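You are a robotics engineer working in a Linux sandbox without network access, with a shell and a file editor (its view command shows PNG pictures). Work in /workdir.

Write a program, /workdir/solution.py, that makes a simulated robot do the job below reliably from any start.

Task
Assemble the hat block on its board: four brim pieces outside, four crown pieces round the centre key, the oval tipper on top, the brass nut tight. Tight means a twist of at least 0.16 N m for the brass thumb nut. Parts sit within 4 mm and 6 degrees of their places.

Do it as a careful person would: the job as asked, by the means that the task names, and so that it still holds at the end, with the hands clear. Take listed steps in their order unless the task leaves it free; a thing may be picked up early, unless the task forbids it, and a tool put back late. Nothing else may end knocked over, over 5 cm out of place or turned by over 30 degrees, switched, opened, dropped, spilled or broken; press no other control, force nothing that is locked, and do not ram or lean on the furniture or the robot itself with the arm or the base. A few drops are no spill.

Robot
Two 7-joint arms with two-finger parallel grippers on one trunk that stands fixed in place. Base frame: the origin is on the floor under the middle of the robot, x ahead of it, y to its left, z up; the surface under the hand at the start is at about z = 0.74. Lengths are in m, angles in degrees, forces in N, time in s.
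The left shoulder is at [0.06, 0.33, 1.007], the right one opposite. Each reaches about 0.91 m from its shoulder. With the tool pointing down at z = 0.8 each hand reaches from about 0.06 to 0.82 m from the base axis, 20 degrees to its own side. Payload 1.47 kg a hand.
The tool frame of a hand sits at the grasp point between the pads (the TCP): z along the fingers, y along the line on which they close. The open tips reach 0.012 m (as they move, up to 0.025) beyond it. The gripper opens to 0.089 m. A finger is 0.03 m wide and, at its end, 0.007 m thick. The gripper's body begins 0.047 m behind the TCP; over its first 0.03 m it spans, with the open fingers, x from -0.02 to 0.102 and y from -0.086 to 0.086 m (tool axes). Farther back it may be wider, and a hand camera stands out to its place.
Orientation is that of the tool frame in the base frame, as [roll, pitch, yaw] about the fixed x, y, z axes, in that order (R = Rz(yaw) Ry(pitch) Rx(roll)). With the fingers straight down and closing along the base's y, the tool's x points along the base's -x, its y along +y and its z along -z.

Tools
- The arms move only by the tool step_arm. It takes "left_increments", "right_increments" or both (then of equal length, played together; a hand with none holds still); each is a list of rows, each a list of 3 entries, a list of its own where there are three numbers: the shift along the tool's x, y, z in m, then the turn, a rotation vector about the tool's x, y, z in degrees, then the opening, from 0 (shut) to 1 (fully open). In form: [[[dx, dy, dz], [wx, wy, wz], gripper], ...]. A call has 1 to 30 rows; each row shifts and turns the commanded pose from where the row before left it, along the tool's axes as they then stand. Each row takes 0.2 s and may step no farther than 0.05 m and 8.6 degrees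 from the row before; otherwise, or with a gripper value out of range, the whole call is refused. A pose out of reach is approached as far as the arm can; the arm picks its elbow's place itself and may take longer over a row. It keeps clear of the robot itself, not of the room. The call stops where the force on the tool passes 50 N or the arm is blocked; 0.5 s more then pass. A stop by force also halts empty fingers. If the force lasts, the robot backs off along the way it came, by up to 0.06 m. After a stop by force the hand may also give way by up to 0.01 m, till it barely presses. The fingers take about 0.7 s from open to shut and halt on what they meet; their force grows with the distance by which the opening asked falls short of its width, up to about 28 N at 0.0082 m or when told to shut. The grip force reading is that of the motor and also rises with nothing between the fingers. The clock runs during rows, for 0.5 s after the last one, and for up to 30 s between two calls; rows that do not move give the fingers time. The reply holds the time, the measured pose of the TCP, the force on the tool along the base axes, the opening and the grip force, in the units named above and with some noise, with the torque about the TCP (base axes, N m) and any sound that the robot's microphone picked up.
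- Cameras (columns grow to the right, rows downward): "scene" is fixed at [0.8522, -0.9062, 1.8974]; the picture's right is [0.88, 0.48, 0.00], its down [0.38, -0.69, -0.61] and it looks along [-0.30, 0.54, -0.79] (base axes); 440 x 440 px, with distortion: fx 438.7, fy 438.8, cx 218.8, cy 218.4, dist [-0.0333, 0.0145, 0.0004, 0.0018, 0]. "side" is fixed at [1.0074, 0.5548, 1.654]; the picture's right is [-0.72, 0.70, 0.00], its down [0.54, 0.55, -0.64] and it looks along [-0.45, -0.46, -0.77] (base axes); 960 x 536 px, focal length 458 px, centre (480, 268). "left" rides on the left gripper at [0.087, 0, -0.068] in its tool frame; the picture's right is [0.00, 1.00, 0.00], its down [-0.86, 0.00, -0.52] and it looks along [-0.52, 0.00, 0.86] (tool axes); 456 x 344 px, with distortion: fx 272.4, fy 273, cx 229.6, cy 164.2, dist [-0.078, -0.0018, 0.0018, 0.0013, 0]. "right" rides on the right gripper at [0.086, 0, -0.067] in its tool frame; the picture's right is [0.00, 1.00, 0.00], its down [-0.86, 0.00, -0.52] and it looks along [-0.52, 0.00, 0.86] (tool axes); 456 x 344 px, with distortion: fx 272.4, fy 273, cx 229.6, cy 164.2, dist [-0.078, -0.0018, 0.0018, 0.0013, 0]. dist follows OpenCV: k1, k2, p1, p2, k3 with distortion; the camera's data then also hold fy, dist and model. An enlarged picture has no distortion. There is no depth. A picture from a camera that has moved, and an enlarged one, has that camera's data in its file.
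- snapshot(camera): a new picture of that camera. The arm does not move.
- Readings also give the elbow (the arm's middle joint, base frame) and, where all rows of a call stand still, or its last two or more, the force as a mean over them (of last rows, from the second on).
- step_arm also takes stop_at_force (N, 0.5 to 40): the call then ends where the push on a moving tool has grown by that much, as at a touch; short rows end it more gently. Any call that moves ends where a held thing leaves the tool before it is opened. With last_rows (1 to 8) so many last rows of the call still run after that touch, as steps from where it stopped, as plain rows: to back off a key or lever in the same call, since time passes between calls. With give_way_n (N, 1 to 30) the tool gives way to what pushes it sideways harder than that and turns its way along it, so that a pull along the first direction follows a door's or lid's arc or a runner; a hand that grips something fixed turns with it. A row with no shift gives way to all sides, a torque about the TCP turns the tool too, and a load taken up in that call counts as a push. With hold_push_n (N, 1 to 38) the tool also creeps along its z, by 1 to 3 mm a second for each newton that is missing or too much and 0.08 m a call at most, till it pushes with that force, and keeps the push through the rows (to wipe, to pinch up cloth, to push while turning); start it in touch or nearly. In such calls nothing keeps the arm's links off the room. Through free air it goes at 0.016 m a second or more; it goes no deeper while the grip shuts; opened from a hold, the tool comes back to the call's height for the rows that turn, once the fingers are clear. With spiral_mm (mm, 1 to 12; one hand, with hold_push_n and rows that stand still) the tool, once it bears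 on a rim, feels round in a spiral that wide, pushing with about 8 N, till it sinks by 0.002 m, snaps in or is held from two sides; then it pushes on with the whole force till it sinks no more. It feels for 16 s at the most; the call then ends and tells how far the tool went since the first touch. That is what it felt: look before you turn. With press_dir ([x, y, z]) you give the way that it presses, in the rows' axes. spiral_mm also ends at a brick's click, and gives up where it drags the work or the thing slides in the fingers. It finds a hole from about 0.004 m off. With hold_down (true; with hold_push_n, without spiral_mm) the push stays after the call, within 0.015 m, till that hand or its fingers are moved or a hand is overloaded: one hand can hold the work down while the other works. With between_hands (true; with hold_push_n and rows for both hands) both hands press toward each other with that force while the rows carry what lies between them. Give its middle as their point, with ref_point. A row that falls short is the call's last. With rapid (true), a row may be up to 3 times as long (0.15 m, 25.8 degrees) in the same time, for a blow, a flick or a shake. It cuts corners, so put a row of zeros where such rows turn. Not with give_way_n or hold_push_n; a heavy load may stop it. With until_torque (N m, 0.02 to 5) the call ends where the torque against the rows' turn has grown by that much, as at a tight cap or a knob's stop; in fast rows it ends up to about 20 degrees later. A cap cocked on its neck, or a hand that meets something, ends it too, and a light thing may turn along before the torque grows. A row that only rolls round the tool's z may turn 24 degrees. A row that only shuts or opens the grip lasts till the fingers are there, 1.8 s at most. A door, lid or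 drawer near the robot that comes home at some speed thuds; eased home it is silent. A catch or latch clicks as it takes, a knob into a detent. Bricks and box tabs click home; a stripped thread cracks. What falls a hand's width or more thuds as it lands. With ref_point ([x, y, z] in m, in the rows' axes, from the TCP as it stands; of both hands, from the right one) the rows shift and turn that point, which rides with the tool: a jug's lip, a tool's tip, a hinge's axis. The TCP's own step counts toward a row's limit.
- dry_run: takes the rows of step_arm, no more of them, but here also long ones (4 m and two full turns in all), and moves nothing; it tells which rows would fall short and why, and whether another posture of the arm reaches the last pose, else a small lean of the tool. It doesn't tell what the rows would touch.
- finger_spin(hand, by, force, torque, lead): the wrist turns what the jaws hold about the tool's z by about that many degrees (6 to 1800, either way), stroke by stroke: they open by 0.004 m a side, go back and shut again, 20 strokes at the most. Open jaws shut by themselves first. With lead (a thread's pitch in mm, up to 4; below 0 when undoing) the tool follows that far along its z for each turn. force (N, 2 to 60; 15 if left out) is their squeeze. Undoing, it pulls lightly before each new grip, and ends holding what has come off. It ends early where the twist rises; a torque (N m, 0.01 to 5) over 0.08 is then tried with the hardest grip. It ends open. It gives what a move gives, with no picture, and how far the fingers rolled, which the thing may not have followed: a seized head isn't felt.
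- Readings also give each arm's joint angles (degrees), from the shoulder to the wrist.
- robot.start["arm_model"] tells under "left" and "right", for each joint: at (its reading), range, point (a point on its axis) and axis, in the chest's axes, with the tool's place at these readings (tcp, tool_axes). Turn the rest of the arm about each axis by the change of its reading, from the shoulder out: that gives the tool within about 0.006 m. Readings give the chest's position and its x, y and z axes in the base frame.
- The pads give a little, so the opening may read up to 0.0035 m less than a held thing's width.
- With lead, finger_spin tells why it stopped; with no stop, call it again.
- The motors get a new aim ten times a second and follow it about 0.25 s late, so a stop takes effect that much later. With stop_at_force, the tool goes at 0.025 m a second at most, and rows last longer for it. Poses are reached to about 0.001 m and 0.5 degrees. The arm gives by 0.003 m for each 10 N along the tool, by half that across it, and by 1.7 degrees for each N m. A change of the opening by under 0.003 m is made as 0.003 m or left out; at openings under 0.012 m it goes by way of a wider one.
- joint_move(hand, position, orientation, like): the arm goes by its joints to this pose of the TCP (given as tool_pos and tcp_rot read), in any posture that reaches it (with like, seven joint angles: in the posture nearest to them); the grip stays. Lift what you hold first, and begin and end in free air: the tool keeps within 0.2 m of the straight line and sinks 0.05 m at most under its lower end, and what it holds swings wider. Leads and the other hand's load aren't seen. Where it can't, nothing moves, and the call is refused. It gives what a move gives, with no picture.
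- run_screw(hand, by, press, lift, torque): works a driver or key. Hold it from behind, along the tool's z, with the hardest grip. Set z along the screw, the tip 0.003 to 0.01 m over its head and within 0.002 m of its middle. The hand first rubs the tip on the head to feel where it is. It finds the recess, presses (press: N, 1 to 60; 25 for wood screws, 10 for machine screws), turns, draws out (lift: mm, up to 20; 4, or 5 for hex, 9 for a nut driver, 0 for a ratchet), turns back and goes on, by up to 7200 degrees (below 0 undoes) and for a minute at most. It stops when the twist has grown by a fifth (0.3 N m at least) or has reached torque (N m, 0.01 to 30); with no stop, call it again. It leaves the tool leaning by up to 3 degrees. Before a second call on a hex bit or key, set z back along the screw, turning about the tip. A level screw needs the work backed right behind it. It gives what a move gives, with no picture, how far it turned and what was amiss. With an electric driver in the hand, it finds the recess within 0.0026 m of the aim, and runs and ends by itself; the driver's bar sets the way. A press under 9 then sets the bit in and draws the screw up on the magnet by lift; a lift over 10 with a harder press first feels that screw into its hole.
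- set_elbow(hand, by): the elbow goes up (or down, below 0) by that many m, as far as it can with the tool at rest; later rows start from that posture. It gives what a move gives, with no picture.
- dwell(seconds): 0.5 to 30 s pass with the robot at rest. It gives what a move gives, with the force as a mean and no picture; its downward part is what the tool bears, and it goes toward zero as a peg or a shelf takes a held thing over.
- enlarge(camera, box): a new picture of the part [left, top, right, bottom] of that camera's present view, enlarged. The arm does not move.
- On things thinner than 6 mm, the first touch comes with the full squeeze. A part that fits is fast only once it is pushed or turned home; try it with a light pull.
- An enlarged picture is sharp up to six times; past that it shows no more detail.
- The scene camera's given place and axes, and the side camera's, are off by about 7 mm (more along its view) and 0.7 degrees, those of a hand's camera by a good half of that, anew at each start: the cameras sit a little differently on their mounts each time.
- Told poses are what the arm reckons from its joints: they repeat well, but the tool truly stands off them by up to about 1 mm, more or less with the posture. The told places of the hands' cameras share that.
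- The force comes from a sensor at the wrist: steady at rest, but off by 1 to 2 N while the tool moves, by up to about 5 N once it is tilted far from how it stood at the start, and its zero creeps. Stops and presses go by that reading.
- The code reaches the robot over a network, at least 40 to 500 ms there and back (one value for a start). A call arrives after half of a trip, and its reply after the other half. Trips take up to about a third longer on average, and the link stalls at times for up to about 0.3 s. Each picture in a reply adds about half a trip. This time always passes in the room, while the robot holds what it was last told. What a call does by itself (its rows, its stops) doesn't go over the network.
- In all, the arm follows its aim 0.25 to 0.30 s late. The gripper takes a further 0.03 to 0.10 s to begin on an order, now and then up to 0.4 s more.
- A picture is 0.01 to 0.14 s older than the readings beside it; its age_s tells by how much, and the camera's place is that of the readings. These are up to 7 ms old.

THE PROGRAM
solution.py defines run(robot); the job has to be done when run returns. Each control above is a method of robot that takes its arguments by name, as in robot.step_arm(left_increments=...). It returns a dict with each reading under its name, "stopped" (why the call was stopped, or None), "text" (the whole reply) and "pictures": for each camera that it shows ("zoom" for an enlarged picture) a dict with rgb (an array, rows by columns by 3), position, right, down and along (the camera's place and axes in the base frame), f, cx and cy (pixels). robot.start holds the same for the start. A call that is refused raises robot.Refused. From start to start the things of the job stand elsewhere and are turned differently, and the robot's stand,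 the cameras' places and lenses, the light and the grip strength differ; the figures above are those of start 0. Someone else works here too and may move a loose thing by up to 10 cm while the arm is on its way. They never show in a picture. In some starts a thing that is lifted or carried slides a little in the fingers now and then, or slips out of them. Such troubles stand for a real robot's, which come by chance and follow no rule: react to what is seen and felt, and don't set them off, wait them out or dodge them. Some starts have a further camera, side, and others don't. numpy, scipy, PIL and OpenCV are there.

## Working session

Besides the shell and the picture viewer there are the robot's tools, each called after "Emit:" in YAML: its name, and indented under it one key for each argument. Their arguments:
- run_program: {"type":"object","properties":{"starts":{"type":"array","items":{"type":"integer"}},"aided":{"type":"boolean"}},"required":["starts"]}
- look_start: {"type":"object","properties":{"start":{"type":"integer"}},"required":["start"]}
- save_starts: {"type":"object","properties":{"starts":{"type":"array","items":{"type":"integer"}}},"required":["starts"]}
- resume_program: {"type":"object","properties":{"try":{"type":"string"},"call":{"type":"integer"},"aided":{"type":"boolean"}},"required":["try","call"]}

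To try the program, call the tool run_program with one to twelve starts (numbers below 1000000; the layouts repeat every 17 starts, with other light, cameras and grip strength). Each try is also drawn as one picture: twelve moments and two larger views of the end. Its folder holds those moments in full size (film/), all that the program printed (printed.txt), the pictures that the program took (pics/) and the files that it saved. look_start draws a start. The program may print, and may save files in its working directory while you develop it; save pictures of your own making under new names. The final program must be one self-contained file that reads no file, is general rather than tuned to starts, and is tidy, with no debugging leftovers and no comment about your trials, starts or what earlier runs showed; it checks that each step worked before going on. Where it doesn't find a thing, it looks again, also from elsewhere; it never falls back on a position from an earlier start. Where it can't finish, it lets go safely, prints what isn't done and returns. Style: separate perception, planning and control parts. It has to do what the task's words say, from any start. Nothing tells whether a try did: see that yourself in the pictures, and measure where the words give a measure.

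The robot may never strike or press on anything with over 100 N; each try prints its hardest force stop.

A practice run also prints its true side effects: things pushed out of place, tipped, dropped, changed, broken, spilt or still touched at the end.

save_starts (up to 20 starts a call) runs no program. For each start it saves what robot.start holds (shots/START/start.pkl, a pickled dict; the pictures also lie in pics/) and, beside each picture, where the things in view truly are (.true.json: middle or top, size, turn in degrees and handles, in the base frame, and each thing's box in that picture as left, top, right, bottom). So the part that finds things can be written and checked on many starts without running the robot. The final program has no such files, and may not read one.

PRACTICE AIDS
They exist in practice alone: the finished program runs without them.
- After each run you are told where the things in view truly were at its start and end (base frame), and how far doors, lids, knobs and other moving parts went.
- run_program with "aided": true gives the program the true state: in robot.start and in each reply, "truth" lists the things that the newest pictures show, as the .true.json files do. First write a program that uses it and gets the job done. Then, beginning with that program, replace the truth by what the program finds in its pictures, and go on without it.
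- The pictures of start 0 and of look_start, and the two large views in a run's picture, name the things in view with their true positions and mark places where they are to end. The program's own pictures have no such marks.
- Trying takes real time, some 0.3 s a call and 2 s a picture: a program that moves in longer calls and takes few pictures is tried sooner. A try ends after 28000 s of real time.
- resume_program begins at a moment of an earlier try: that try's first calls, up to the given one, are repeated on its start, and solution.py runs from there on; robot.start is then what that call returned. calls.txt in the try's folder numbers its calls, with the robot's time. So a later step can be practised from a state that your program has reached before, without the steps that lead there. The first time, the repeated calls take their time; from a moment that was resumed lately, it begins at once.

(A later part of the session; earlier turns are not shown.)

```bash
cd /workdir && cat src/2_perception.py
```

```text
# ======================================================================================
# Perception
# ======================================================================================

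HELD_SURE, LOOSE_SURE = 0.6, 0.45


class Camera:
    """What has been learnt about a camera: how it sits on its mount, and the table's tint in it."""

    def __init__(self):
        self.offset = np.eye(4)
        self.tint = None


class View:
    """A picture, the place that it was taken from, and convex clouds of points that block its sight."""

    def __init__(self, camera, picture, screens=()):
        axes = np.array([picture["right"], picture["down"], picture["along"]]).T
        self.camera, self.rgb, self.screens = camera, picture["rgb"], screens
        self.told = make_pose(picture["position"], Rotation.from_matrix(axes).as_rotvec())
        self.offset = np.eye(4)
        self.focal = np.array([picture["f"], picture.get("fy", picture["f"])])
        self.centre = np.array([picture["cx"], picture["cy"]])
        self.lens = np.array(picture.get("dist", np.zeros(5)))
        self.size = np.array(self.rgb.shape[1::-1])
        self.tone = cv2.GaussianBlur(np.sqrt(self.rgb.astype(np.float32) + 12), (0, 0), 0.8)

    @property
    def pose(self):
        return self.told @ self.camera.offset @ self.offset

    def project(self, points):
        local = apply(inverse(self.pose), points)
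        flat = np.clip(local[:, :2] / np.maximum(local[:, 2:], 1e-4), -1.4, 1.4)
        x, y = flat.T
        k1, k2, p1, p2 = self.lens[:4]
        square = x * x + y * y
        skew = np.c_[2 * p1 * x * y + p2 * (square + 2 * x * x), p1 * (square + 2 * y * y) + 2 * p2 * x * y]
        return (flat * (1 + k1 * square + k2 * square ** 2)[:, None] + skew) * self.focal + self.centre

    def cover(self, clouds):
        """The mask of the pixels that convex clouds of points cover."""
        mask = np.zeros(self.rgb.shape[:2], np.uint8)
        for cloud in clouds:
            cv2.fillConvexPoly(mask, cv2.convexHull(self.project(cloud).round().astype(np.int32)), 1)
        return mask

    def box_round(self, points):
        """The part of the picture that holds the points, or None if that is most of it or none of it."""
        pixels = self.project(points)
        low, high = np.maximum(pixels.min(axis=0) - 15, 0), np.minimum(pixels.max(axis=0) + 15, self.size)
        share = max(((high - low) / self.size).max(), 0.25)
        if (high - low).min() < 20 or share > 0.75:
            return None
        low = np.clip((low + high - share * self.size) / 2, 0, (1 - share) * self.size)
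        return [int(side) for side in (*low, *(low + share * self.size))]

    def read(self, image, pixels):
        column, row = np.clip(pixels.round().astype(int), 0, self.size - 1).T
        return image[row, column]

    @cached_property
    def clear(self):
        """The mask of the pixels away from the picture's border and from what blocks its sight."""
        margin = cv2.getStructuringElement(cv2.MORPH_ELLIPSE, (2 * int(self.focal[0] * 0.025) + 1,) * 2)
        mask = 1 - cv2.dilate(self.cover(self.screens), margin)
        mask[:4], mask[-4:], mask[:, :4], mask[:, -4:] = 0, 0, 0, 0
        return mask > 0

    @cached_property
    def tints(self):
        """Redness, yellowness and brightness of each pixel, on logarithmic scales."""
        red, green, blue = np.log(cv2.GaussianBlur(self.rgb.astype(np.float32), (0, 0), 1.1) + 4).transpose(2, 0, 1)
        return np.dstack([red - green, green - blue, green])

    @cached_property
    def colours(self):
        """A mask for each kind of surface, judged against the table's own tint."""
        red, yellow, light = (self.tints - self.camera.tint).transpose(2, 0, 1)
        lit = light > -2.0
        golden = lit & (yellow > 0.11) & (yellow > 0.85 * red)
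        masks = {"red": lit & (red > 0.17) & (yellow > -0.1) & (yellow <= 0.85 * red),
                 "wood": golden & (red > 0.05), "brass": golden,
                 "purple": (red > 0.2) & (yellow < -0.22)}
        plain = ~np.any(list(masks.values()), axis=0)
        masks["dark"] = plain & (cv2.GaussianBlur(red + yellow + 0.15 * light, (0, 0), 2) < -0.095)
        masks["table"] = plain & ~masks["dark"]
        return masks


def table_tint(views):
    """The usual tint of the bright, nearly grey pixels where these views show the table."""
    spots = np.mgrid[0.25:0.85:0.005, -0.55:0.55:0.005, TABLE_Z:TABLE_Z + 1].reshape(3, -1).T
    tints = []
    for view in views:
        pixels = view.project(spots)
        tints.append(view.read(view.tints, pixels[view.read(view.clear, pixels)]))
    tints = np.concatenate(tints)
    grey = tints[np.linalg.norm(tints[:, :2] - np.median(tints[:, :2], axis=0), axis=1) < 0.12]
    return np.median(grey[grey[:, 2] >= np.percentile(grey[:, 2], 35)], axis=0)


class Contour:
    """Points on the edges that a thing should show in a view, and the picture's edges near them."""

    STEP = 0.5

    def __init__(self, view, thing, others, reach, spacing=5):
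        self.view, self.thing = view, thing
        points, tangents = self._sample(spacing)
        pixels = view.project(points)
        shown = np.flatnonzero(view.read(view.clear, pixels))
        shown = shown[~self._hidden(points[shown], others)]
        self.points, self.pixels = points[shown], pixels[shown]
        slopes = np.stack([view.project(self.points + 1e-5 * axis) - self.pixels for axis in np.eye(3)], 2) / 1e-5
        self.along = unit(np.einsum("nij,nj->ni", slopes, tangents[shown]))
        self.across = self.along[:, ::-1] * (1, -1)
        self.gradient = np.einsum("ni,nij->nj", self.across, slopes)
        self.scale = np.linalg.norm(self.gradient, axis=1)
        self.reach = np.maximum(2.0, reach * self.scale)
        span = int(min(self.reach.max(initial=2), 90)) + 1
        self.offsets = np.arange(-span, span + self.STEP, self.STEP)
        self.strength = self._profiles() if len(shown) else np.zeros((0, len(self.offsets)))

    def _sample(self, spacing):
        shape, pose = self.thing.shape, self.thing.pose
        start, end, first, second = shape.edges.transpose(1, 0, 2)
        sight = unit(apply(inverse(pose), self.view.pose[:3, 3]) - start)
        facing = np.c_[(first * sight).sum(axis=1), (second * sight).sum(axis=1)]
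        front = facing > 0
        outline = shape.convex & (front[:, 0] != front[:, 1])
        chosen = outline | (shape.creased & (facing > 0.08).all(axis=1))
        start, end = apply(pose, start[chosen]), apply(pose, end[chosen])
        lengths = np.minimum(np.linalg.norm(self.view.project(end) - self.view.project(start), axis=1), 100)
        run = np.r_[0, np.cumsum(lengths)]
        marks = np.arange(spacing / 2, run[-1], spacing)
        index = np.searchsorted(run, marks) - 1
        tangents = (end - start)[index]
        return start[index] + tangents * ((marks - run[index]) / lengths[index])[:, None], tangents

    def _hidden(self, points, others):
        eye = self.view.pose[:3, 3]
        hidden = np.zeros(len(points), bool) if self.thing.shape is BOARD else self.thing.hides(points, eye, -MM)
        for other in others:
            if other is not self.thing:
                hidden |= other.hides(points, eye, 0.2 * MM)
        return hidden

    def _profiles(self):
        """The contrast across the edge at each offset from where the model has it."""
        steps = np.r_[self.offsets[0] - self.STEP, self.offsets, self.offsets[-1] + self.STEP]
        lines = self.pixels[:, None] + steps[:, None] * self.across[:, None]
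        tones = sum(cv2.remap(self.view.tone, (lines + side * self.along[:, None]).astype(np.float32), None,
                              cv2.INTER_LINEAR, borderMode=cv2.BORDER_REPLICATE) for side in (-2, 0, 2)) / 3
        return np.linalg.norm(tones[:, 2:] - tones[:, :-2], axis=2)

    def matches(self):
        """For each point the offset of the likeliest edge in pixels, and how clear that edge is."""
        before, here, after = self.strength[:, :-2], self.strength[:, 1:-1], self.strength[:, 2:]
        nearness = np.exp(-2 * (self.offsets[1:-1] / self.reach[:, None]) ** 2)
        peaks = (here >= before) & (here > after) & (here > 0.12) & (nearness > 0.1)
        best = (peaks * np.minimum(here, 1) ** 0.7 * nearness).argmax(axis=1)
        pick = np.arange(len(best)), best
        bend = np.minimum(before[pick] - 2 * here[pick] + after[pick], -1e-9)
        offsets = self.offsets[1:-1][best] + peaks[pick] * self.STEP * (before[pick] - after[pick]) / (2 * bend)
        return offsets, peaks[pick] * np.minimum(here[pick] / 0.4, 1)

    def support(self):
        """For each point, how well a clear edge lies right on it."""
        offsets, clarity = self.matches()
        return clarity * np.exp(-0.5 * (offsets / np.maximum(0.7, 0.5 * MM * self.scale)) ** 2)

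    def rates(self, frame):
        """How fast the points cross their edges as the thing shifts and turns in a frame's axes."""
        moments = np.cross(self.points - frame[:3, 3], self.gradient)
        return np.c_[self.gradient @ frame[:3, :3], moments @ frame[:3, :3]]


class Freedom:
    """Lets a fit move things together; spread is what is expected of each shift (mm) and turn (degrees)."""

    def __init__(self, members, frame, spread):
        self.members, self.frame = members, frame
        self.spread = np.maximum(spread, 1e-4) * np.repeat([MM, DEG], 3)
        self.moved = np.zeros(6)

    def rates(self, contour):
        return contour.rates(self.frame) if contour.thing in self.members else None

    def move(self, step):
        change = self.frame @ make_pose(step[:3], step[3:]) @ inverse(self.frame)
        for thing in self.members:
            thing.pose = trued(change @ thing.pose)
        self.frame = shifted(self.frame, self.frame[:3, :3] @ step[:3])


class CameraFreedom(Freedom):
    """Lets a fit move a camera on its mount, or the camera of a single view."""

    def __init__(self, owner, spread):
        super().__init__([owner], None, spread)

    def rates(self, contour):
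        view = contour.view
        return -contour.rates(view.pose) if self.members[0] in (view, view.camera) else None

    def move(self, step):
        self.members[0].offset = self.members[0].offset @ make_pose(step[:3], step[3:])


def sliding(things, shift=20, turn=15):
    """The freedom of things that stand on a level surface and move as one."""
    return Freedom(things, make_pose(things[0].middle), (shift, shift, 0, 0, 0, turn))


def contours_of(views, things, others, reach, spacing=5):
    contours = [Contour(view, thing, others, reach, spacing) for view in views for thing in things
                if in_sight(view, thing)]
    return [contour for contour in contours if len(contour.points)]


def in_sight(view, thing):
    pixels = view.project(thing.corners)
    return (pixels.max(axis=0) > 0).all() and (pixels.min(axis=0) < view.size).all()


def sweep(views, things, others, freedom, axes, spans, counts):
    """Tries a grid of moves along some of a freedom's axes and makes the one that meets most edges."""
    ticks = [np.linspace(-span, span, count) for span, count in zip(spans, counts)]
    moves = np.stack(np.meshgrid(*ticks), -1).reshape(-1, len(axes))
    levers = np.where(np.array(axes) < 3, 1, max(thing.shape.radius for thing in things))
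    reach = np.linalg.norm(spans * levers)
    blur = (np.array(spans) * levers / (np.array(counts) - 1)).max()
    scores = np.zeros(len(moves))
    for contour in contours_of(views, things, others, reach, spacing=9):
        width = max(blur * np.median(contour.scale) / contour.STEP, 0.5)
        strength = gaussian_filter1d(np.tanh(contour.strength / 0.7), width, axis=1)
        shifts = freedom.rates(contour)[:, axes] @ moves.T
        index = np.clip((shifts - contour.offsets[0]) / contour.STEP + 0.5, 0, len(contour.offsets) - 1)
        scores += np.take_along_axis(strength, index.astype(int), axis=1).sum(axis=0)
    step = np.zeros(6)
    step[list(axes)] = moves[np.argmax((scores + 1) * (1 - 0.02 * ((moves / spans) ** 2).sum(axis=1)))]
    freedom.move(step)
    freedom.moved += step


def fit(views, things, others, freedoms, reaches):
    """Moves things and cameras until the things' edges lie on those in the pictures.

    Edges are looked for within each of the reaches (mm) in turn. Returns the covariance of the moves.
    """
    stiffness = np.concatenate([freedom.spread for freedom in freedoms]) ** -2.0
    system = np.diag(stiffness)
    for reach in reaches:
        contours = contours_of(views, things, others, reach * MM)
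        if not contours:
            break
        rates = np.concatenate([
            np.hstack([np.zeros((len(contour.points), 6)) if block is None else block
                       for block in (freedom.rates(contour) for freedom in freedoms)])
            for contour in contours])
        offsets, clarity = np.hstack([contour.matches() for contour in contours])
        width = np.concatenate([contour.reach for contour in contours])
        moved = np.concatenate([freedom.moved for freedom in freedoms])
        step = np.zeros(len(moved))
        for tolerance in (0.6, 0.5, 0.4, 0.35, 0.3, 0.3):
            misses = (offsets - rates @ step) / (tolerance * width)
            weights = clarity / (1 + misses ** 2) ** 2 / (0.5 * width) ** 2
            system = rates.T @ (rates * weights[:, None]) + np.diag(stiffness)
            step = np.linalg.solve(system, rates.T @ (weights * offsets) - stiffness * moved)
        for freedom, part in zip(freedoms, step.reshape(-1, 6)):
            freedom.move(part)
            freedom.moved += part
    return np.linalg.inv(system)


def agreement(views, thing, others):
    """The share of a thing's edges that the views confirm, and how many points that rests on."""
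    supports = [contour.support() for contour in contours_of(views, [thing], others, 1 * MM)]
    supports = np.concatenate(supports + [[]])
    return supports.sum() / max(len(supports), 1), len(supports)


def colour_share(views, thing, others):
    """The share of the thing's place in the views that has its colour."""
    hits = total = 0
    for view in views:
        points = thing.skin[::len(thing.shape.skin) // 300 + 1]
        points += 2 * MM * unit(thing.middle - points)
        shown = view.read(view.clear, view.project(points))
        for other in others:
            if other is not thing and other.shape is not BOARD and shown.any():
                shown &= ~other.hides(points, view.pose[:3, 3], 0)
        hits += view.read(view.colours[thing.shape.colour], view.project(points[shown])).sum()
        total += shown.sum()
    return hits / max(total, 1)


class TableMap:
    """The table as seen from above, put together from several views."""

    CELL = 3 * MM
    WORK_AREA = 0.67

    def __init__(self, views, low=(0.08, -0.8), high=(1.1, 0.8)):
        self.views = views
        self.cells = np.mgrid[low[0]:high[0]:self.CELL, low[1]:high[1]:self.CELL].transpose(1, 2, 0)
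< truncated lines 312-320 >
...elf, colours, heights, known=()):
        """The share of views that show these colours at all the heights over each cell, and where any looks."""
        hits = looks = np.zeros(self.cells.size // 2)
        for number, view in enumerate(self.views):
            mask = np.any([view.colours[colour] for colour in colours], axis=0)
            taken = view.cover(apply(thing.pose, cloud) for thing in known for cloud in thing.shape.corners)
            clear = view.clear & (cv2.dilate(taken, np.ones((5, 5), np.uint8)) == 0)
            pixels = [self._seen_at(height)[number] for height in heights]
            seen = np.all([view.read(clear, at) for at in pixels], axis=0)
            hits = hits + (seen & np.all([view.read(mask, at) for at in pixels], axis=0))
            looks = looks + seen
        size = self.cells.shape[:2]
        return (hits / np.maximum(looks, 1)).reshape(size).astype(np.float32), (looks > 0).reshape(size)

    def candidates(self, shape, stance, known=(), most=8):
        """Likely poses, best first, of a shape that rests on the table in this stance."""
        top = apply(stance, shape.vertices)[:, 2].max()
        heights = {BOARD: (0.018,), HAT: (0.012,)}.get(shape, (0.003, round(0.45 * top, 2), round(0.8 * top, 2)))
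        colours = ("dark", "red", "wood") if shape is BOARD else (shape.colour,)
        layer, seen = self.layer(colours, heights, known)
        around = 1 - self.layer(("table",), heights, known)[0] * seen if shape is BOARD else layer
        half = int(np.linalg.norm(apply(stance, shape.vertices)[:, :2], axis=1).max() / self.CELL) + 6
        spots = np.mgrid[-half:half + 1, -half:half + 1].reshape(2, -1).T * self.CELL
        inside = np.all([shape.distance(apply(inverse(stance), np.c_[spots, np.full(len(spots), height)])) < 0
                         for height in heights], axis=0).reshape(2 * half + 1, -1).astype(np.float32)
        rim = cv2.dilate(inside, cv2.getStructuringElement(cv2.MORPH_ELLIPSE, (9, 9))) - inside
        period = shape.period if lean_of(stance) < 0.1 else 2 * np.pi
        found = []
        for yaw in np.arange(0, period - 0.01, 10 * DEG):
            spin = cv2.getRotationMatrix2D((half, half), yaw / DEG, 1)
            body, border = (cv2.warpAffine(mask / mask.sum(), spin, mask.shape) for mask in (inside, rim))
            score = cv2.filter2D(layer, -1, body) - 0.7 * cv2.filter2D(around, -1, border)
            peaks = np.argwhere((score > 0.25) & (score >= cv2.dilate(score, np.ones((15, 15), np.uint8))))
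            found += [(score[i, j], *self.cells[i, j], yaw) for i, j in peaks if abs(self.cells[i, j, 1]) < self.WORK_AREA]
        kept = []
        for score, x, y, yaw in sorted(found, reverse=True):
            alike = (np.hypot(x - a, y - b) < 0.035 and abs(wrap((yaw - c) * 2 * np.pi / period)) * period
                     < 2 * np.pi * 50 * DEG for _, a, b, c in kept)
            if len(kept) < most and not any(alike):
                kept.append((score, x, y, yaw))
        return [(score, flat_pose(x, y, TABLE_Z, yaw) @ stance) for score, x, y, yaw in kept]


def wobbles(views, shift=0.2, turn=0.03):
    """Each view's own small error of place, which comes from the arm's posture."""
    return [CameraFreedom(view, (shift,) * 3 + (turn,) * 3) for view in views]


def overlaps(thing, others):
    cores = apply(thing.pose, [corners.mean(axis=0) for corners in thing.shape.corners])
    points = np.r_[thing.skin[::5], cores]
    return any(other is not thing and other.distance(points) < -6 * MM for other in others)


def guess_things(views, shapes):
    """Rough poses of upright things from their colours alone."""
    table, found = TableMap(views), []
    for shape in dict.fromkeys(shapes):
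        wanted = shapes.count(shape)
        for score, pose in table.candidates(shape, np.eye(4)):
            thing = Thing(shape, pose)
            if wanted and score > 0.5 and not overlaps(thing, found):
                found.append(thing)
                wanted -= 1
    return found


def sureness(views, thing, others):
    """How well the views bear out a thing's pose, 0 to 1; None where they hardly show its place."""
    share, points = agreement(views, thing, others)
    if points < 12:
        return None
    usual_edges, usual_colour = {BOARD: (0.65, 0.5), NUT: (0.75, 0.75)}.get(thing.shape, (1, 0.75))
    return min(1, share / usual_edges) * min(1, colour_share(views, thing, others) / usual_colour)


def settle(views, group, others, span=8 * MM, turn=10 * DEG):
    """Fits things that stand on a level surface, as one body, to the views from a pose nearby."""
    freedom = sliding(group, turn=15 if group[0].shape.period > 1 else 0)
    count = 2 * int(span / (1.6 * MM)) + 1
    sweep(views, group, others, freedom, (0, 1, 5), (span, span, turn), (count, count, 11))
    fit(views, group, others, [freedom], (2.5, 1.5, 1))


def home_in(views, thing, others):
    """Fits a thing from a rough pose, casting wider while the fit is only middling. Returns its sureness."""
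    settle(views, [thing], others)
    best, pose = sureness(views, thing, others) or 0, thing.pose
    for _ in range(2 if 0.2 < best < 0.8 else 0):
        settle(views, [thing], others, 22 * MM, 12 * DEG)
        settle(views, [thing], others, 5 * MM, 5 * DEG)
        sure = sureness(views, thing, others) or 0
        if sure < best + 0.03:
            break
        best, pose = sure, thing.pose
    thing.pose = pose
    return best


SEARCH_ORDER = ((BOARD, HAT, LONG_BRIM, LONG_CROWN), (SHORT_BRIM, SHORT_CROWN, KEY), (TIPPER, NUT))


def find_things(views, shapes, known=(), stances=lambda shape: [np.eye(4)]):
    """Looks on the table for things of these shapes, large ones first, other than the known ones."""
    table, wanted, found = TableMap(views), list(shapes), []
    for group in SEARCH_ORDER:
        others, trials = [*known, *found], []
        for shape, stance in ((shape, stance) for shape in group if shape in wanted for stance in stances(shape)):
            for score, pose in table.candidates(shape, stance, others, most=14 if shape is SHORT_CROWN else 7):
                thing = Thing(shape, pose)
                if score > 0.4 and not overlaps(thing, others):
                    sure = 1 if shape is HAT else home_in(views, thing, others)
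                    if sure > 0.5:
                        trials.append((score * sure, thing))
        for _, thing in sorted(trials, key=lambda trial: -trial[0]):
            if thing.shape in wanted and not overlaps(thing, found):
                found.append(thing)
                wanted.remove(thing.shape)
    return found


def calibrate(views, things, reaches):
    """Finds how the cameras sit on their mounts from several views of the same things."""
    sharp = [thing for thing in things if thing.shape is not HAT]
    mounts = [CameraFreedom(camera, (5, 5, 6, 0.5, 0.5, 0.5)) for camera in {view.camera for view in views}]
    fit(views, sharp, things, mounts + [sliding([thing]) for thing in sharp] + wobbles(views), reaches)


def support(views, things, others):
    """The share of the things' edges that the views confirm, or None where they show too few."""
    marks = [agreement(views, thing, others) for thing in things]
    points = sum(count for _, count in marks)
    return sum(share * count for share, count in marks) / points if points > 25 else None


def best_fit(views, things, others, trials, enough):
    """Runs fits from the things' present poses, the likeliest first; a later one must be clearly better."""
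    starts = [thing.pose for thing in things]
    best, poses = 0.0, starts
    for trial in trials:
        for thing, pose in zip(things, starts):
            thing.pose = pose
        trial()
        share = support(views, things, others) or 0
        if share > best + 0.04:
            best, poses = share, [thing.pose for thing in things]
        if best > enough:
            break
    for thing, pose in zip(things, poses):
        thing.pose = pose


REACHES = (3, 2, 1.2, 0.8)


def measure_held(views, held, tool, others):
    """Fits a thing between the pads, where it may have slid or swung. Returns how sure that is."""
    play = 3
    if held.shape in FLAT_SIDED:
        normals = np.r_[held.pose[:3, :3].T, -held.pose[:3, :3].T]
        held.pose = turned(held.pose, np.cross(normals[np.argmax(normals @ tool[:3, 1])], tool[:3, 1]), tool[:3, 3])
        play = 0.05

    def unmoved():
        fit(views, [held], others, [Freedom([held], tool, (0.5, 1, 2, play, 2, play))], REACHES)

    def slid(swing):
        held.pose = turned(held.pose, tool[:3, 1] * swing * DEG, tool[:3, 3])
        freedom = Freedom([held], tool, (8, 1, 8, play, 10, play))
        sweep(views, [held], others, freedom, (0, 2, 4), (15 * MM, 15 * MM, 8 * DEG), (21, 21, 17))
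        fit(views, [held], others, [freedom], REACHES)

    best_fit(views, [held], others, [unmoved, partial(slid, 0)], enough=0.92)
    if (sureness(views, held, others) or 0) < HELD_SURE:
        swings = [partial(slid, swing) for swing in (14, -14, 28, -28, 42, -42)]
        best_fit(views, [held], others, [unmoved, *swings], enough=HELD_SURE)
    return sureness(views, held, others) or 0


class Scene:
    """What is known of the things: the board with the parts on it, the loose parts and the hat."""

    def __init__(self):
        self.board, self.mounted, self.loose, self.bystanders = None, [], [], []
        self.haunts = []

    @property
    def assembly(self):
        return [self.board, *self.mounted] if self.board else []

    @property
    def things(self):
        return self.assembly + self.loose + self.bystanders

    def missing(self, held=()):
        shapes = [BOARD, HAT, *PARTS]
        for thing in (*self.things, *held):
            shapes.remove(thing.shape)
        return shapes

    def without(self, thing):
        rest = copy.copy(self)
        rest.loose = [other for other in self.loose if other is not thing]
        return rest

    def add(self, things):
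        for thing in things:
            if thing.shape is BOARD:
                self.board = thing
            else:
                (self.bystanders if thing.shape is HAT else self.loose).append(thing)
            self.haunts.append(thing.corners[:, :2])

    def seats(self, shape):
        """The poses at which a part of this shape belongs on the board."""
        turns = np.arange(0, 2 * np.pi, np.pi / 4 if shape is NUT else np.pi)
        return [self.board.pose @ flat_pose(0, 0, 0, turn) @ make_pose(shape.seat) for turn in turns]

    def free_seats(self, shape):
        taken = [thing for thing in self.mounted if thing.shape is shape]
        return [seat for seat in self.seats(shape) if all(thing.offset_from(seat)[0] > 0.03 for thing in taken)]

    def misfit(self, thing):
        """How far a part is from the nearest seat for its shape, and how far it is turned against it."""
        return min(thing.offset_from(seat) for seat in self.seats(thing.shape))

    def move_assembly(self, pose):
        change = pose @ inverse(self.board.pose)
        for thing in self.assembly:
            thing.pose = trued(change @ thing.pose)

    def assembly_sureness(self, views, held=()):
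        return support(views, self.assembly, [*self.things, *held])

    def measure_assembly(self, views, held=(), span=5 * MM, turn=0.05, newest=None):
        """Fits the board and the parts on it to the views. Returns whether they are where expected."""
        others, before = [*self.things, *held], [thing.pose for thing in self.assembly]
        self.move_assembly(flat_pose(*self.board.pose[:2, 3], TABLE_Z, yaw_of(self.board.pose)))

        def refine(turn):
            together = Freedom(self.assembly, self.board.pose, (3, 3, 0.5, 0.05, 0.05, turn))
            singly = [sliding([thing], *((3, 2) if thing is newest else (0.2, 0.1))) for thing in self.mounted]
            fit(views, self.assembly, others, [together, *singly], REACHES if newest else REACHES[1:])

        def unturned():
            sweep(views, self.assembly, others, sliding(self.assembly), (0, 1), (span, span), (13, 13))
            refine(turn)

        def moved():
            settle(views, self.assembly, others, span, turn=span / 0.1)
            refine(3)

        best_fit(views, self.assembly, others, [unturned, moved], enough=0.7)
        if (self.assembly_sureness(views, held) or 0) > 0.38:
            return True
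        for thing, pose in zip(self.assembly, before):
            thing.pose = pose
        return False

    def measure_loose(self, views, thing, spread=2.0):
        """Fits a loose part to the views. Returns how sure its pose is, or None if they don't tell."""
        before, others = thing.pose, self.things
        unmoved = partial(fit, views, [thing], others, [sliding([thing], spread, spread)], REACHES)
        best_fit(views, [thing], others, [unmoved, partial(settle, views, [thing], others)], enough=0.92)
        sure = sureness(views, thing, others)
        if sure is None or sure < LOOSE_SURE:
            thing.pose = before
        return sure

    def measure_nut(self, views):
        """How far the nut on the spindle is above its seat, or None if it is not seen there."""
        nut = self.mounted[-1]
        freedom = Freedom([nut], nut.pose, (0.5, 0.5, 8, 0, 0, 0))
        sweep(views, [nut], self.things, freedom, (2,), (9 * MM,), (19,))
        fit(views, self.assembly, self.things, [Freedom(self.assembly, self.board.pose, (1, 1, 1, 0, 0, 0)), freedom],
            REACHES[1:])
        if (sureness(views, nut, self.things) or 0) < LOOSE_SURE:
            return None
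        return nut.pose[2, 3] - self.seats(NUT)[0][2, 3]

    def refind_assembly(self, views):
        """Looks for the board, with what is on it, anywhere in the views."""
        before = self.board.pose
        for _, pose in TableMap(views).candidates(BOARD, np.eye(4), most=4):
            turn = wrap(2 * (yaw_of(pose) - yaw_of(before))) / 2
            for yaw in (0, turn, turn - 10 * DEG, turn + 10 * DEG):
                self.move_assembly(flat_pose(*pose[:3, 3], yaw_of(before) + yaw))
                if self.measure_assembly(views, span=12 * MM, turn=3):
                    return True
        self.move_assembly(before)
        return False

    def update(self, views, held=()):
        """Brings all that the views show up to date. Returns whether the board's place is known."""
        board_known = self.board is None or self.assembly_sureness(views) is None
        board_known = board_known or self.measure_assembly(views, turn=1) or self.refind_assembly(views)
        marks = [self.measure_loose(views, thing) for thing in self.loose]
        self.loose = [thing for thing, sure in zip(self.loose, marks) if sure is None or sure >= 0.35]
        self.add(find_things(views, self.missing(held), self.things))
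        return board_known and self.board is not None
```

```bash
cd /workdir && cat dev/debug.py dev/build.sh dev/show.sh dev/x_nut.py dev/lib.py dev/ed.py; ls dev runs; df -h /workdir | tail -1
```

```text
# ---- dev wrapper ----
import pickle, time, traceback, os
from PIL import Image
_S = dict(n=0, t=0, truth=[], views=[])
_NAMES={'block board':BOARD,'long brim piece':LONG_BRIM,'short brim piece':SHORT_BRIM,'short crown piece':SHORT_CROWN,'long crown piece':LONG_CROWN,'centre key block':KEY,'oval tipper':TIPPER,'brass thumb nut':NUT}
_print = print
def log(*a): _print('[%d %.0f]' % (_S['n'], _S['t']), *a, flush=True)
print = lambda *a: log('SAY', *a)
def _six(P): return '(%s|%s)' % (' '.join('%.1f' % v for v in P[:3, 3] * 1e3), ' '.join('%.1f' % v for v in turn_between(np.eye(4), P) / DEG))
def _diff(A, B): return '(%s|%s)' % (' '.join('%.1f' % v for v in (A - B)[:3, 3] * 1e3), ' '.join('%.1f' % v for v in turn_between(B, A) / DEG))
def _overlay(v, things, others, sc=2):
    im = cv2.resize(v.rgb, None, fx=sc, fy=sc, interpolation=cv2.INTER_CUBIC)
    for c in contours_of([v], things, others, 1 * MM):
        for u, s in zip(c.pixels, c.support()):
            cv2.circle(im, tuple(np.round(((u + .5) * sc - .5) * 8).astype(int)), 7, (0, 255, 255) if s > .4 else (255, 0, 0), -1, cv2.LINE_AA, 3)
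    return im
def _save(tag, views, things, others):
    if len(views) > 2: return
    Image.fromarray(np.hstack([cv2.resize(_overlay(v, things, others), (912, 688)) for v in views])).save('o%03d_%s.jpg' % (_S['n'], tag), quality=85)
def _true_rel():
    T = [t for t in _S['truth'] if t['name'] in _NAMES]
    b = [t for t in T if t['name'] == 'block board']
    if not b: return ''
    b = b[0]; B = flat_pose(*b['centre'][:2], .74, b['yaw'] * DEG); out = []
    for t in T:
        s = _NAMES[t['name']]; c = apply(inverse(B), np.array(t['centre']))
        if s is BOARD or np.hypot(*c[:2]) > .16: continue
        k = min((0, 1), key=lambda k: np.linalg.norm(c * [1 - 2 * k, 1 - 2 * k, 1] - s.seat - s.middle))
        d = (c * [1 - 2 * k, 1 - 2 * k, 1] - s.seat - s.middle) * 1e3
        out.append('%s(%.1f %.1f %.1f|%.0f t%s)' % (''.join(w[0] for w in s.name.split()), *d, (t['yaw'] - b['yaw'] + 90) % 180 - 90, t.get('tilt')))
    return 'TRUE board %s %s ' % (b['centre'][:2], b['yaw']) + ' '.join(out)
class _Robot:
    def __init__(s, r): s.r = r; s.start = r.start; s.Refused = r.Refused
    def __getattr__(s, name):
        f = getattr(s.r, name)
        def g(**k):
            _S['n'] += 1
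            rep = f(**k)
            _S['t'] = rep.get('time', _S['t'])
            if name in ('step_arm', 'joint_move', 'finger_spin'):
                h = k.get('hand') or [x for x in HANDS if x + '_increments' in k][0]
                M = make_pose(rep[h + '_tool_pos'], Rotation.from_euler('xyz', rep[h + '_tcp_rot'], degrees=True).as_rotvec())
                C = _S.get('cmd' + h, M)
                if name == 'joint_move': C = make_pose(k['position'], Rotation.from_euler('xyz', k['orientation'], degrees=True).as_rotvec())
                elif name == 'step_arm' and not rep['stopped']:
                    for r in k[h + '_increments']: C = C @ make_pose(r[0], np.array(r[1]) * DEG)
                else: C = M
                _S['cmd' + h] = C; _S['e'] = _diff(M, C)
            if rep.get('truth'): _S['truth'] = rep['truth']
            if rep.get('stopped'): log('  stopped', name, rep['stopped'][:150])
            if name == 'finger_spin' or 'spiral_mm' in k: log('  spin', [l for l in rep['text'].split('\n') if not l.startswith(('left', 'right', 'chest', 'time')) or l.startswith(h + '_f') or l.startswith(h + '_t') or l.startswith(h + '_w')], rep['stopped'])
            elif 'sound' in rep.get('text', '') or 'heard' in rep.get('text', ''): log('  sound', [l for l in rep['text'].split('\n') if 'sound' in l or 'heard' in l])
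            return rep
        return g
def _wrap(owner, name, after):
    f = owner[name] if isinstance(owner, dict) else getattr(owner, name)
    def g(*a, **k):
        t0 = time.process_time(); r = f(*a, **k); _S['cpu'] = time.process_time() - t0; after(r, *a, **k); return r
    if isinstance(owner, dict): owner[name] = g
    else: setattr(owner, name, g)
def _move(m):
    y, t = split_turn(m.grip.pose); return '%s %s at %s c%.1f p%.0f r%.0f g(%.0f,%.0f) o%.0f %s' % (m.thing.shape.name, m.hand, m.thing.middle[:2].round(3), m.grip.cost, t[1] / DEG, t[0] / DEG, *(m.grip.pose[:2, 3] * 1e3), m.opening * 1e3, 'seat%s' % m.goal[:2, 3].round(2) if m.seating else 'FETCH%s' % m.goal[:2, 3].round(2))
def _plan(r, job, shape): _S['grip'] = r.grip.pose; log('PLAN', _move(r), 'cpu %.1f' % _S['cpu'])
_SH = {s.name: s for s in (BOARD, HAT, *PARTS)}
def _dump(job):
    sc = job.scene; pk = lambda L: [(t.shape.name, t.pose) for t in L]
    pickle.dump(dict(board=sc.board and sc.board.pose, mounted=pk(sc.mounted), loose=pk(sc.loose), by=pk(sc.bystanders), haunts=sc.haunts, cams={h: (a.camera.offset, a.camera.tint) for h, a in job.rig.arms.items()}), open('state%04d.pkl' % _S['n'], 'wb'))
def _restore(job):
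    d = pickle.load(open(_RESUME, 'rb')); sc = job.scene; un = lambda L: [Thing(_SH[n], p) for n, p in L]
    sc.board = Thing(BOARD, d['board']); sc.mounted, sc.loose, sc.bystanders, sc.haunts = un(d['mounted']), un(d['loose']), un(d['by']), d['haunts']
    for h, a in job.rig.arms.items(): a.camera.offset, a.camera.tint = d['cams'][h]
    _S['n'] = int(_RESUME[-8:-4]); job.rounds = 1
_plan0 = Job.plan
def _plan1(job, *a): _dump(job); return _plan0(job, *a)
Job.plan = _plan1
if _RESUME: Job.get_bearings = _restore
_wrap(Job, 'plan', _plan)
_wrap(Arm, 'square_up', lambda r, arm, target: log('  square', _diff(arm.pose, target)))
_wrap(Arm, 'feel', lambda r, arm, target, *a, **k: log('  feel', 'TOUCH' if r else '', _diff(arm.pose, target), 'e', _S['e'], arm.force, arm.rig.readings[arm.hand + '_joint angles'] if r else ''))
_wrap(Arm, 'set_gap', lambda r, arm, gap: log('  gap %.1f -> %.1f' % (gap * 1e3, arm.gap * 1e3), 'e', _S['e'], arm.force))
def _look(r, arm, *a, **k):
    _S['last'] = r
    _S['views'].append((_S['n'], arm.hand, arm.pose, arm.gap, arm.load and arm.load.pose, arm.camera.offset, arm.camera.tint, [dict(rgb=v.rgb, told=v.told, focal=v.focal, centre=v.centre, lens=v.lens) for v in r], _S['truth'], [(t.shape.name, t.pose, t in _S['job'].scene.mounted) for t in _S['job'].scene.things], arm.load and arm.load.shape.name))
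_wrap(Arm, 'look', _look)
def _held(r, views, held, tool, others):
    log('  held %.2f' % r, _six(inverse(tool) @ held.pose @ _S['grip']), 'cpu %.1f' % _S['cpu']); _S['held'] = held
    _save('held', views, [held], [held, *others])
_wrap(globals(), 'measure_held', _held)
def _asm(r, sc, views, held=(), **k):
    B = sc.board.pose
    log('  asm', r, '%.2f' % (sc.assembly_sureness(views, held) or 0), (B[:3, 3] * 1e3).round(1), '%.2f' % (yaw_of(B) / DEG), ' '.join(_six(inverse(min(sc.seats(t.shape), key=lambda s: sum(pose_gap(s, t.pose)))) @ t.pose).replace(' 0.0|0.0 0.0', '|').replace('-0.0', '0.0') for t in sc.mounted[-3:]), 'cpu %.1f' % _S['cpu'])
    _save('asm', views, [*sc.assembly, *held], [*sc.things, *held])
_wrap(Scene, 'measure_assembly', _asm)
def _loose(r, sc, views, thing, held=(), **k):
    if len(views) <= 2:
        log('  loose', r and '%.2f' % r, (thing.middle * 1e3).round(1), '%.1f' % (yaw_of(thing.pose) / DEG)); _save('loose', views, [thing], sc.things)
_wrap(Scene, 'measure_loose', _loose)
_wrap(Scene, 'update', lambda r, sc, views, *a: log('UPDATE', r, len(views), 'missing', [s.name for s in sc.missing(*a)], 'cpu %.1f' % _S['cpu']))
_wrap(Job, 'inspect', lambda r, job, *a: log('INSP', ' '.join('%.2f' % (sureness(_S['last'], t, job.scene.things) or -1) for t in job.scene.mounted), _true_rel()))
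_wrap(Scene, 'measure_nut', lambda r, sc, views: (log('  nut', r and '%.1f' % (r * 1e3), '%.2f' % (sureness(views, sc.mounted[-1], sc.things) or -1), _true_rel().split('tn')[-1]), _save('nut', views, sc.assembly, sc.things)))
def _say(*a):
    log('SAY', *a)
    log('  TRUTH', ' '.join('%s%s y%s t%s' % (''.join(w[0] for w in t['name'].split()), t['centre'], t.get('yaw'), t.get('tilt')) for t in _S['truth'] if t['name'] in _NAMES and t.get('tilt')))
print = _say
_wrap(Job, 'get_bearings', lambda r, job: log('CAL', *[_six(a.camera.offset) for a in job.rig.arms.values()]))
_wrap(globals(), 'snug_pose', lambda r, sc, shape, seat: log('  snug', _six(inverse(seat) @ r), 'cpu %.1f' % _S['cpu']))
_init = Job.__init__
def _new(self, robot): _S['job'] = self; _init(self, robot)
Job.__init__ = _new
_run = run
def run(robot):
    try: _run(_Robot(robot))
    except Exception: _print(traceback.format_exc())
    finally: pickle.dump(_S['views'], open('views.pkl', 'wb'))
    log('END', _true_rel())
    _print(' ' * 2600)
#!/bin/sh
# build.sh [debug [state.pkl]]: concatenates src/ into solution.py
cd /workdir; cat src/*.py > solution.py
[ "$1" = debug ] && { echo "_RESUME = '$2'" >> solution.py; cat dev/debug.py >> solution.py; }
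python3 -c "import solution" && rm -rf __pycache__
#!/bin/sh
# show.sh DIR FROM TO : the log between two calls
awk -F'[[ ]' -v a=${2:-0} -v b=${3:-99999} '($2>=a && $2<=b) || !/^\[/' runs/$1*/printed.txt | grep -v '^ *$' | grep -v 'force on the tool changed' | sed 's/ cpu [0-9.]*$//; s/ e ([^)]*)//; s/-0\.0\b/0/g; s/\b0\.0\b/0/g' | cut -c1-${W:-200}

def _nut_true(arm):
    arm.look(); t=[t for t in _S['truth'] if 'nut' in t['name']]
    return t and (t[0]['centre'], t[0].get('tilt'), t[0].get('foot_top_z'))
def _work(job):
    job.get_bearings(); move=job.plan(NUT); job.arm,job.grip=job.rig.arms[move.hand],move.grip; arm=job.arm
    job.take(move); goal=job.hover(move.goal)
    for off in ((0,0),(1.5,0),(-1.5,0),(0,1.5),(0,-1.5),(0.7,0.7),(-0.7,-0.7),(2.5,0)):
        g=shifted(goal,np.array([*off,0])*MM); top=way_in(NUT,g)[0]
        arm.creep(top@inverse(arm.load.pose)); arm.creep(arm.toward(shifted(g,15*MM*UP)))
        arm.feel(arm.toward(g),1.2*MM,4)
        rel=lambda: ((arm.held()[0].pose-goal)[:3,3]*1e3).round(1)
        log('X off',off,'touch at',rel(),arm.force)
        arm.wiggle()
        log('X after',rel(),arm.force,_nut_true(arm)); job.check_load(arm.look())
        arm.glide(shifted(arm.aim,0.012*UP))
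    raise Impasse('test')
Job.work=_work
Job.finish=lambda job:None
import sys,pickle,glob,time,os
from PIL import Image, ImageDraw
_g=globals()
for f in sorted(glob.glob('/workdir/src/*.py')): exec(compile(open(f).read(),f,'exec'),_g)
def load(s): return pickle.load(open(f'/workdir/runs/007_start{s}/data.pkl','rb'))
STARTS=[0,1,2,5,6,8,10,11,13,37]
NAMES={'block board':BOARD,'long brim piece':LONG_BRIM,'short brim piece':SHORT_BRIM,'short crown piece':SHORT_CROWN,'long crown piece':LONG_CROWN,'centre key block':KEY,'oval tipper':TIPPER,'brass thumb nut':NUT,'blocked hat':HAT}
def true_things(truth):
    out=[]
    for t in truth:
        if t['name'] not in NAMES: continue
        s=NAMES[t['name']]; P=flat_pose(0,0,0,t['yaw']*DEG); P[:3,3]=np.array(t['centre'])-P[:3,:3]@s.middle
        if abs(P[2,3]-.74)<.003: P[2,3]=.74
        out.append(Thing(s,P))
    return out
def pic(rep): return list(rep['pictures'].values())[0]
def mont(ims,out='/workdir/m1.png',cols=3,scale=1.0):
    ims=[Image.fromarray(i).convert('RGB') for i in ims]
    w=int(max(i.width for i in ims)*scale); h=int(max(i.height for i in ims)*scale)
    W=Image.new('RGB',(w*cols,h*((len(ims)+cols-1)//cols)))
    for k,i in enumerate(ims):
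        i=i.resize((int(i.width*scale),int(i.height*scale)),Image.BICUBIC)
        ImageDraw.Draw(i).text((3,3),str(k),fill=(255,255,0))
        W.paste(i,((k%cols)*w,(k//cols)*h))
    W.save(out)
def tool_of(rep,h):
    return make_pose(rep[h+'_tool_pos'],Rotation.from_euler('xyz',rep[h+'_tcp_rot'],degrees=True).as_rotvec())
def views_of(s):
    d=load(s); cams={k:Camera() for k in('left','right','scene','side')}; V=[]
    for kind,cam,mv,sn in d[1:]:
        g=[apply(tool_of(mv,cam),c) for c in gripper_solid(mv[cam+'_finger_gap']).in_view] if cam in HANDS else []
        v=View(cams[cam],pic(sn),g); v.kind=kind; v.name=cam; v.truth=true_things(sn['truth']); V.append(v)
    for k,c in cams.items(): c.tint=table_tint([v for v in V if v.name==k])
    return V,cams
def classes(v):
    im=np.zeros_like(v.rgb)
    for k,c in dict(table=(60,120,60),dark=(0,0,160),brass=(255,255,0),wood=(255,220,160),red=(255,0,0),purple=(255,0,255)).items(): im[v.colours[k]]=c
    im[~v.clear]=v.rgb[~v.clear]; return im
def overlay(v,things,others=None,sc=2):
    im=cv2.resize(v.rgb,None,fx=sc,fy=sc,interpolation=cv2.INTER_CUBIC)
    for c in contours_of([v],things,things if others is None else others,1*MM):
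        for u,s in zip(c.pixels,c.support()):
            cv2.circle(im,tuple(np.round(((u+.5)*sc-.5)*8).astype(int)),7,(0,255,255) if s>.4 else (255,0,0),-1,cv2.LINE_AA,3)
    return im
SH={s.name:s for s in (BOARD,HAT,*PARTS)}
class Shot:
    """One logged look of a debug run."""
    def __init__(s,e):
        s.n,s.hand,s.tool,s.gap,lp,off,tint,vs,s.truth,things,ln=e
        s.cam=Camera(); s.cam.offset,s.cam.tint=off,tint; g=[apply(s.tool,c) for c in gripper_solid(s.gap).in_view]; s.views=[]
        for d in vs:
            T=d['told']; s.views.append(View(s.cam,dict(rgb=d['rgb'],position=T[:3,3],right=T[:3,0],down=T[:3,1],along=T[:3,2],f=d['focal'][0],fy=d['focal'][1],cx=d['centre'][0],cy=d['centre'][1],dist=d['lens']),g))
        s.held=Thing(SH[ln],s.tool@lp) if ln else None
        s.scene=Scene()
        for nm,P,m in things:
            t=Thing(SH[nm],P)
            s.scene.mounted.append(t) if m else s.scene.add([t])
def shots(run): return {e[0]:Shot(e) for e in pickle.load(open(glob.glob(f'/workdir/runs/{run}*/views.pkl')[0],'rb'))}
def sub(p, old, new, cnt=1):
    s=open(p).read(); assert s.count(old)>=1, (p, old); open(p,'w').write(s.replace(old,new) if cnt==0 else s.replace(old,new,cnt))
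def between(p, a, b, new):
    s=open(p).read(); i=s.index(a); j=s.index(b,i) if b else len(s); open(p,'w').write(s[:i]+new+s[j:])
H,G,P,L,C,J=['/workdir/src/%s.py'%n for n in ('0_head','1_geometry','2_perception','3_planning','4_control','5_job')]
D='/workdir/dev/debug.py'
dev:
base.py
build.sh
col.py
debug.py
dm.py
ed.py
exp1.py
exp2.py
fit0.py
g1.py
g2.py
g3.py
g4.py
g5.py
g6.py
g7.py
g8.py
g9.py
gather.py
held.sh
lib.py
mont.py
pb.pkl
pc.pkl
pk.py
show.sh
t1.py
t2.py
t3.py
t4.py
t5.py
t6.py
x_nut.py

runs:
002_start1
003_start0
004_start0
005_start0
006_start0
007_start0
007_start1
007_start10
007_start11
007_start13
007_start2
007_start37
007_start5
007_start6
007_start8
008_start1
009_start1
010_start1
011_start1
012_start1
013_start1
014_start1
015_start1
016_start1
017_start6
017_start8
018_start6
019_start6
/dev/vda        252G  2.4G   79G   3% /
```

```bash
cd /workdir && export OMP_NUM_THREADS=1 OPENBLAS_NUM_THREADS=1 && W=230 dev/show.sh 019 | grep -E "X |held|PLAN|loose|gap" | head -60
```

```text
[471 0] PLAN thumb nut right at [ 0.387 -0.428] c0.0 p0 r0 g(-0,0) o60 seat[ 0.5  -0.02]
[474 943]   gap 89.0 -> 88.8 [0.  0.2 0.1]
[476 944]   loose 0.94 [ 384.8 -429.7  750.3] -0.3
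[477 946]   gap 60.2 -> 60.0 [-0.1  0.1 -0.1]
[481 956]   loose 0.90 [ 385.7 -429.   750.3] -0.3
[484 962]   gap 0 -> 37.2 [-0.1  0.5  0. ]
[489 972]   held 1.00 (-1.5 0.5 2.1|-0.1 -0.5 0)
[493 977]   held 1.00 (-2.0 0.5 2.4|0 -0.7 -0.4)
[496 983] X off (0, 0) touch at [ 0.2 -0.3 11.1] [-0.2  0.   0.2]
[497 988]   stopped step_arm stopped in row 1 (right hand): it sank and bears again, or is held from two sides; the commanded pose is now the measured one
[497 988]   spin ['right_tool_pos: [0.4988, -0.02, 0.9169]', 'right_tcp_rot: [179.7, -0.9, 22.1]', 'right_wrist_force: [1.0, 0.8, 0.7]', 'right_ft_torque: [-0.08, 0.07, -0.01]', 'right_finger_gap: 0.0368', 'right_finger_force: 20.
[498 988] X after [-1.6 -1.2  5. ] [1.  0.8 0.7] ([0.5, -0.02, 0.899], 0, [0.889, 0.909])
[499 988]   held 1.00 (-2.1 0.1 2.0|0.3 -1.1 0)
[503 995] X off (1.5, 0) touch at [ 1.6 -0.1 10.5] [-0.1  0.3  0.3]
[504 1001]   stopped step_arm stopped in row 1 (right hand): it sank and bears again, or is held from two sides; the commanded pose is now the measured one
[504 1001]   spin ['right_tool_pos: [0.4983, -0.0204, 0.9165]', 'right_tcp_rot: [179.5, -1.5, 22.1]', 'right_wrist_force: [0.5, -0.1, 0.6]', 'right_ft_torque: [-0.05, 0.01, -0.02]', 'right_finger_gap: 0.0368', 'right_finger_force:
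[505 1001] X after [-2.3 -1.2  5. ] [ 0.5 -0.1  0.6] ([0.5, -0.02, 0.899], 0, [0.889, 0.909])
[506 1001]   held 1.00 (-1.7 -0.2 2.1|0.7 -1.9 -0.1)
[510 1008] X off (-1.5, 0) touch at [-1.8  0.  10. ] [-0.6  0.   0. ]
[511 1014]   stopped step_arm stopped in row 1 (right hand): it sank and bears again, or is held from two sides; the commanded pose is now the measured one
[511 1014]   spin ['right_tool_pos: [0.498, -0.0206, 0.9166]', 'right_tcp_rot: [179.6, -2.4, 22.3]', 'right_wrist_force: [-0.1, 0.5, 0.2]', 'right_ft_torque: [-0.06, -0.03, 0.02]', 'right_finger_gap: 0.0368', 'right_finger_force: 
[512 1014] X after [-2.4 -0.7  4.9] [-0.1  0.5  0.2] ([0.5, -0.02, 0.899], 0, [0.889, 0.909])
[513 1014]   held 1.00 (-1.2 -0.3 2.4|-0.2 -2.8 -0.1)
[517 1022] X off (0, 1.5) touch at [ 0.7  1.9 10.1] [0.  0.6 0.2]
[518 1028]   stopped step_arm stopped in row 1 (right hand): it sank and bears again, or is held from two sides; the commanded pose is now the measured one
[518 1028]   spin ['right_tool_pos: [0.4975, -0.0207, 0.916]', 'right_tcp_rot: [179.5, -3.3, 22.1]', 'right_wrist_force: [0.5, 0.2, 0.8]', 'right_ft_torque: [-0.01, -0.02, -0.02]', 'right_finger_gap: 0.0368', 'right_finger_force: 
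[519 1028] X after [-2.3 -0.9  4.1] [0.5 0.2 0.8] ([0.5, -0.02, 0.899], 0, [0.889, 0.909])
[520 1028]   held 1.00 (-0.8 -0.1 1.7|0 -3.7 0.1)
[524 1035] X off (0, -1.5) touch at [ 0.3 -1.3 10.3] [-0.1  0.5  0.6]
[525 1041]   stopped step_arm stopped in row 1 (right hand): it sank and bears again, or is held from two sides; the commanded pose is now the measured one
[525 1041]   spin ['right_tool_pos: [0.4971, -0.0209, 0.916]', 'right_tcp_rot: [179.6, -4.0, 22.5]', 'right_wrist_force: [1.0, 0.4, 0.9]', 'right_ft_torque: [-0.07, 0.02, 0]', 'right_finger_gap: 0.0368', 'right_finger_force: 20.0'
[526 1041] X after [-2.3 -1.1  4.8] [1.  0.4 0.9] ([0.5, -0.02, 0.899], 0, [0.889, 0.909])
[527 1041]   held 1.00 (-0.3 -0.3 1.8|0 -4.6 0.5)
[531 1048] X off (0.7, 0.7) touch at [0.8 0.7 9.7] [0.1 0.5 0.2]
[532 1054]   stopped step_arm stopped in row 1 (right hand): it sank and bears again, or is held from two sides; the commanded pose is now the measured one
[532 1054]   spin ['right_tool_pos: [0.4965, -0.021, 0.9152]', 'right_tcp_rot: [179.8, -4.9, 22.8]', 'right_wrist_force: [0.4, 0.2, 1.0]', 'right_ft_torque: [-0.04, 0, -0.01]', 'right_finger_gap: 0.0368', 'right_finger_force: 19.7
[533 1054] X after [-2.6 -0.7  3.9] [0.4 0.2 1. ] ([0.5, -0.02, 0.899], 0, [0.889, 0.909])
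[534 1054]   held 1.00 (0.2 0.1 1.5|0.2 -5.6 0.4)
[538 1061] X off (-0.7, -0.7) touch at [-0.3 -0.8  9.8] [0.4 0.3 0.4]
[539 1066]   stopped step_arm stopped in row 1 (right hand): it sank and bears again, or is held from two sides; the commanded pose is now the measured one
[539 1066]   spin ['right_tool_pos: [0.4963, -0.0208, 0.915]', 'right_tcp_rot: [179.4, -5.3, 22.7]', 'right_wrist_force: [0.3, -0.1, 0.9]', 'right_ft_torque: [-0.03, 0.03, -0.01]', 'right_finger_gap: 0.0364', 'right_finger_force: 
[540 1066] X after [-2.5 -0.9  4.1] [ 0.3 -0.1  0.9] ([0.5, -0.02, 0.899], 0, [0.889, 0.909])
[541 1066]   held 1.00 (0.6 0.3 0.8|0.4 -5.9 0.5)
[545 1073] X off (2.5, 0) touch at [ 2.5  0.4 10.1] [0.3 0.3 0.2]
[546 1082]   stopped step_arm stopped in row 1 (right hand): it sank and bears again, or is held from two sides; the commanded pose is now the measured one
[546 1082]   spin ['right_tool_pos: [0.4958, -0.021, 0.9144]', 'right_tcp_rot: [179.3, -6.0, 22.8]', 'right_wrist_force: [1.2, 0.5, 0.5]', 'right_ft_torque: [-0.13, 0.12, -0.02]', 'right_finger_gap: 0.0364', 'right_finger_force: 1
[547 1082] X after [-2.4 -1.   4.3] [1.2 0.5 0.5] ([0.5, -0.02, 0.899], 0, [0.889, 0.909])
[548 1082]   held 1.00 (1.0 0.6 0.4|0.1 -6.6 0.3)
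```

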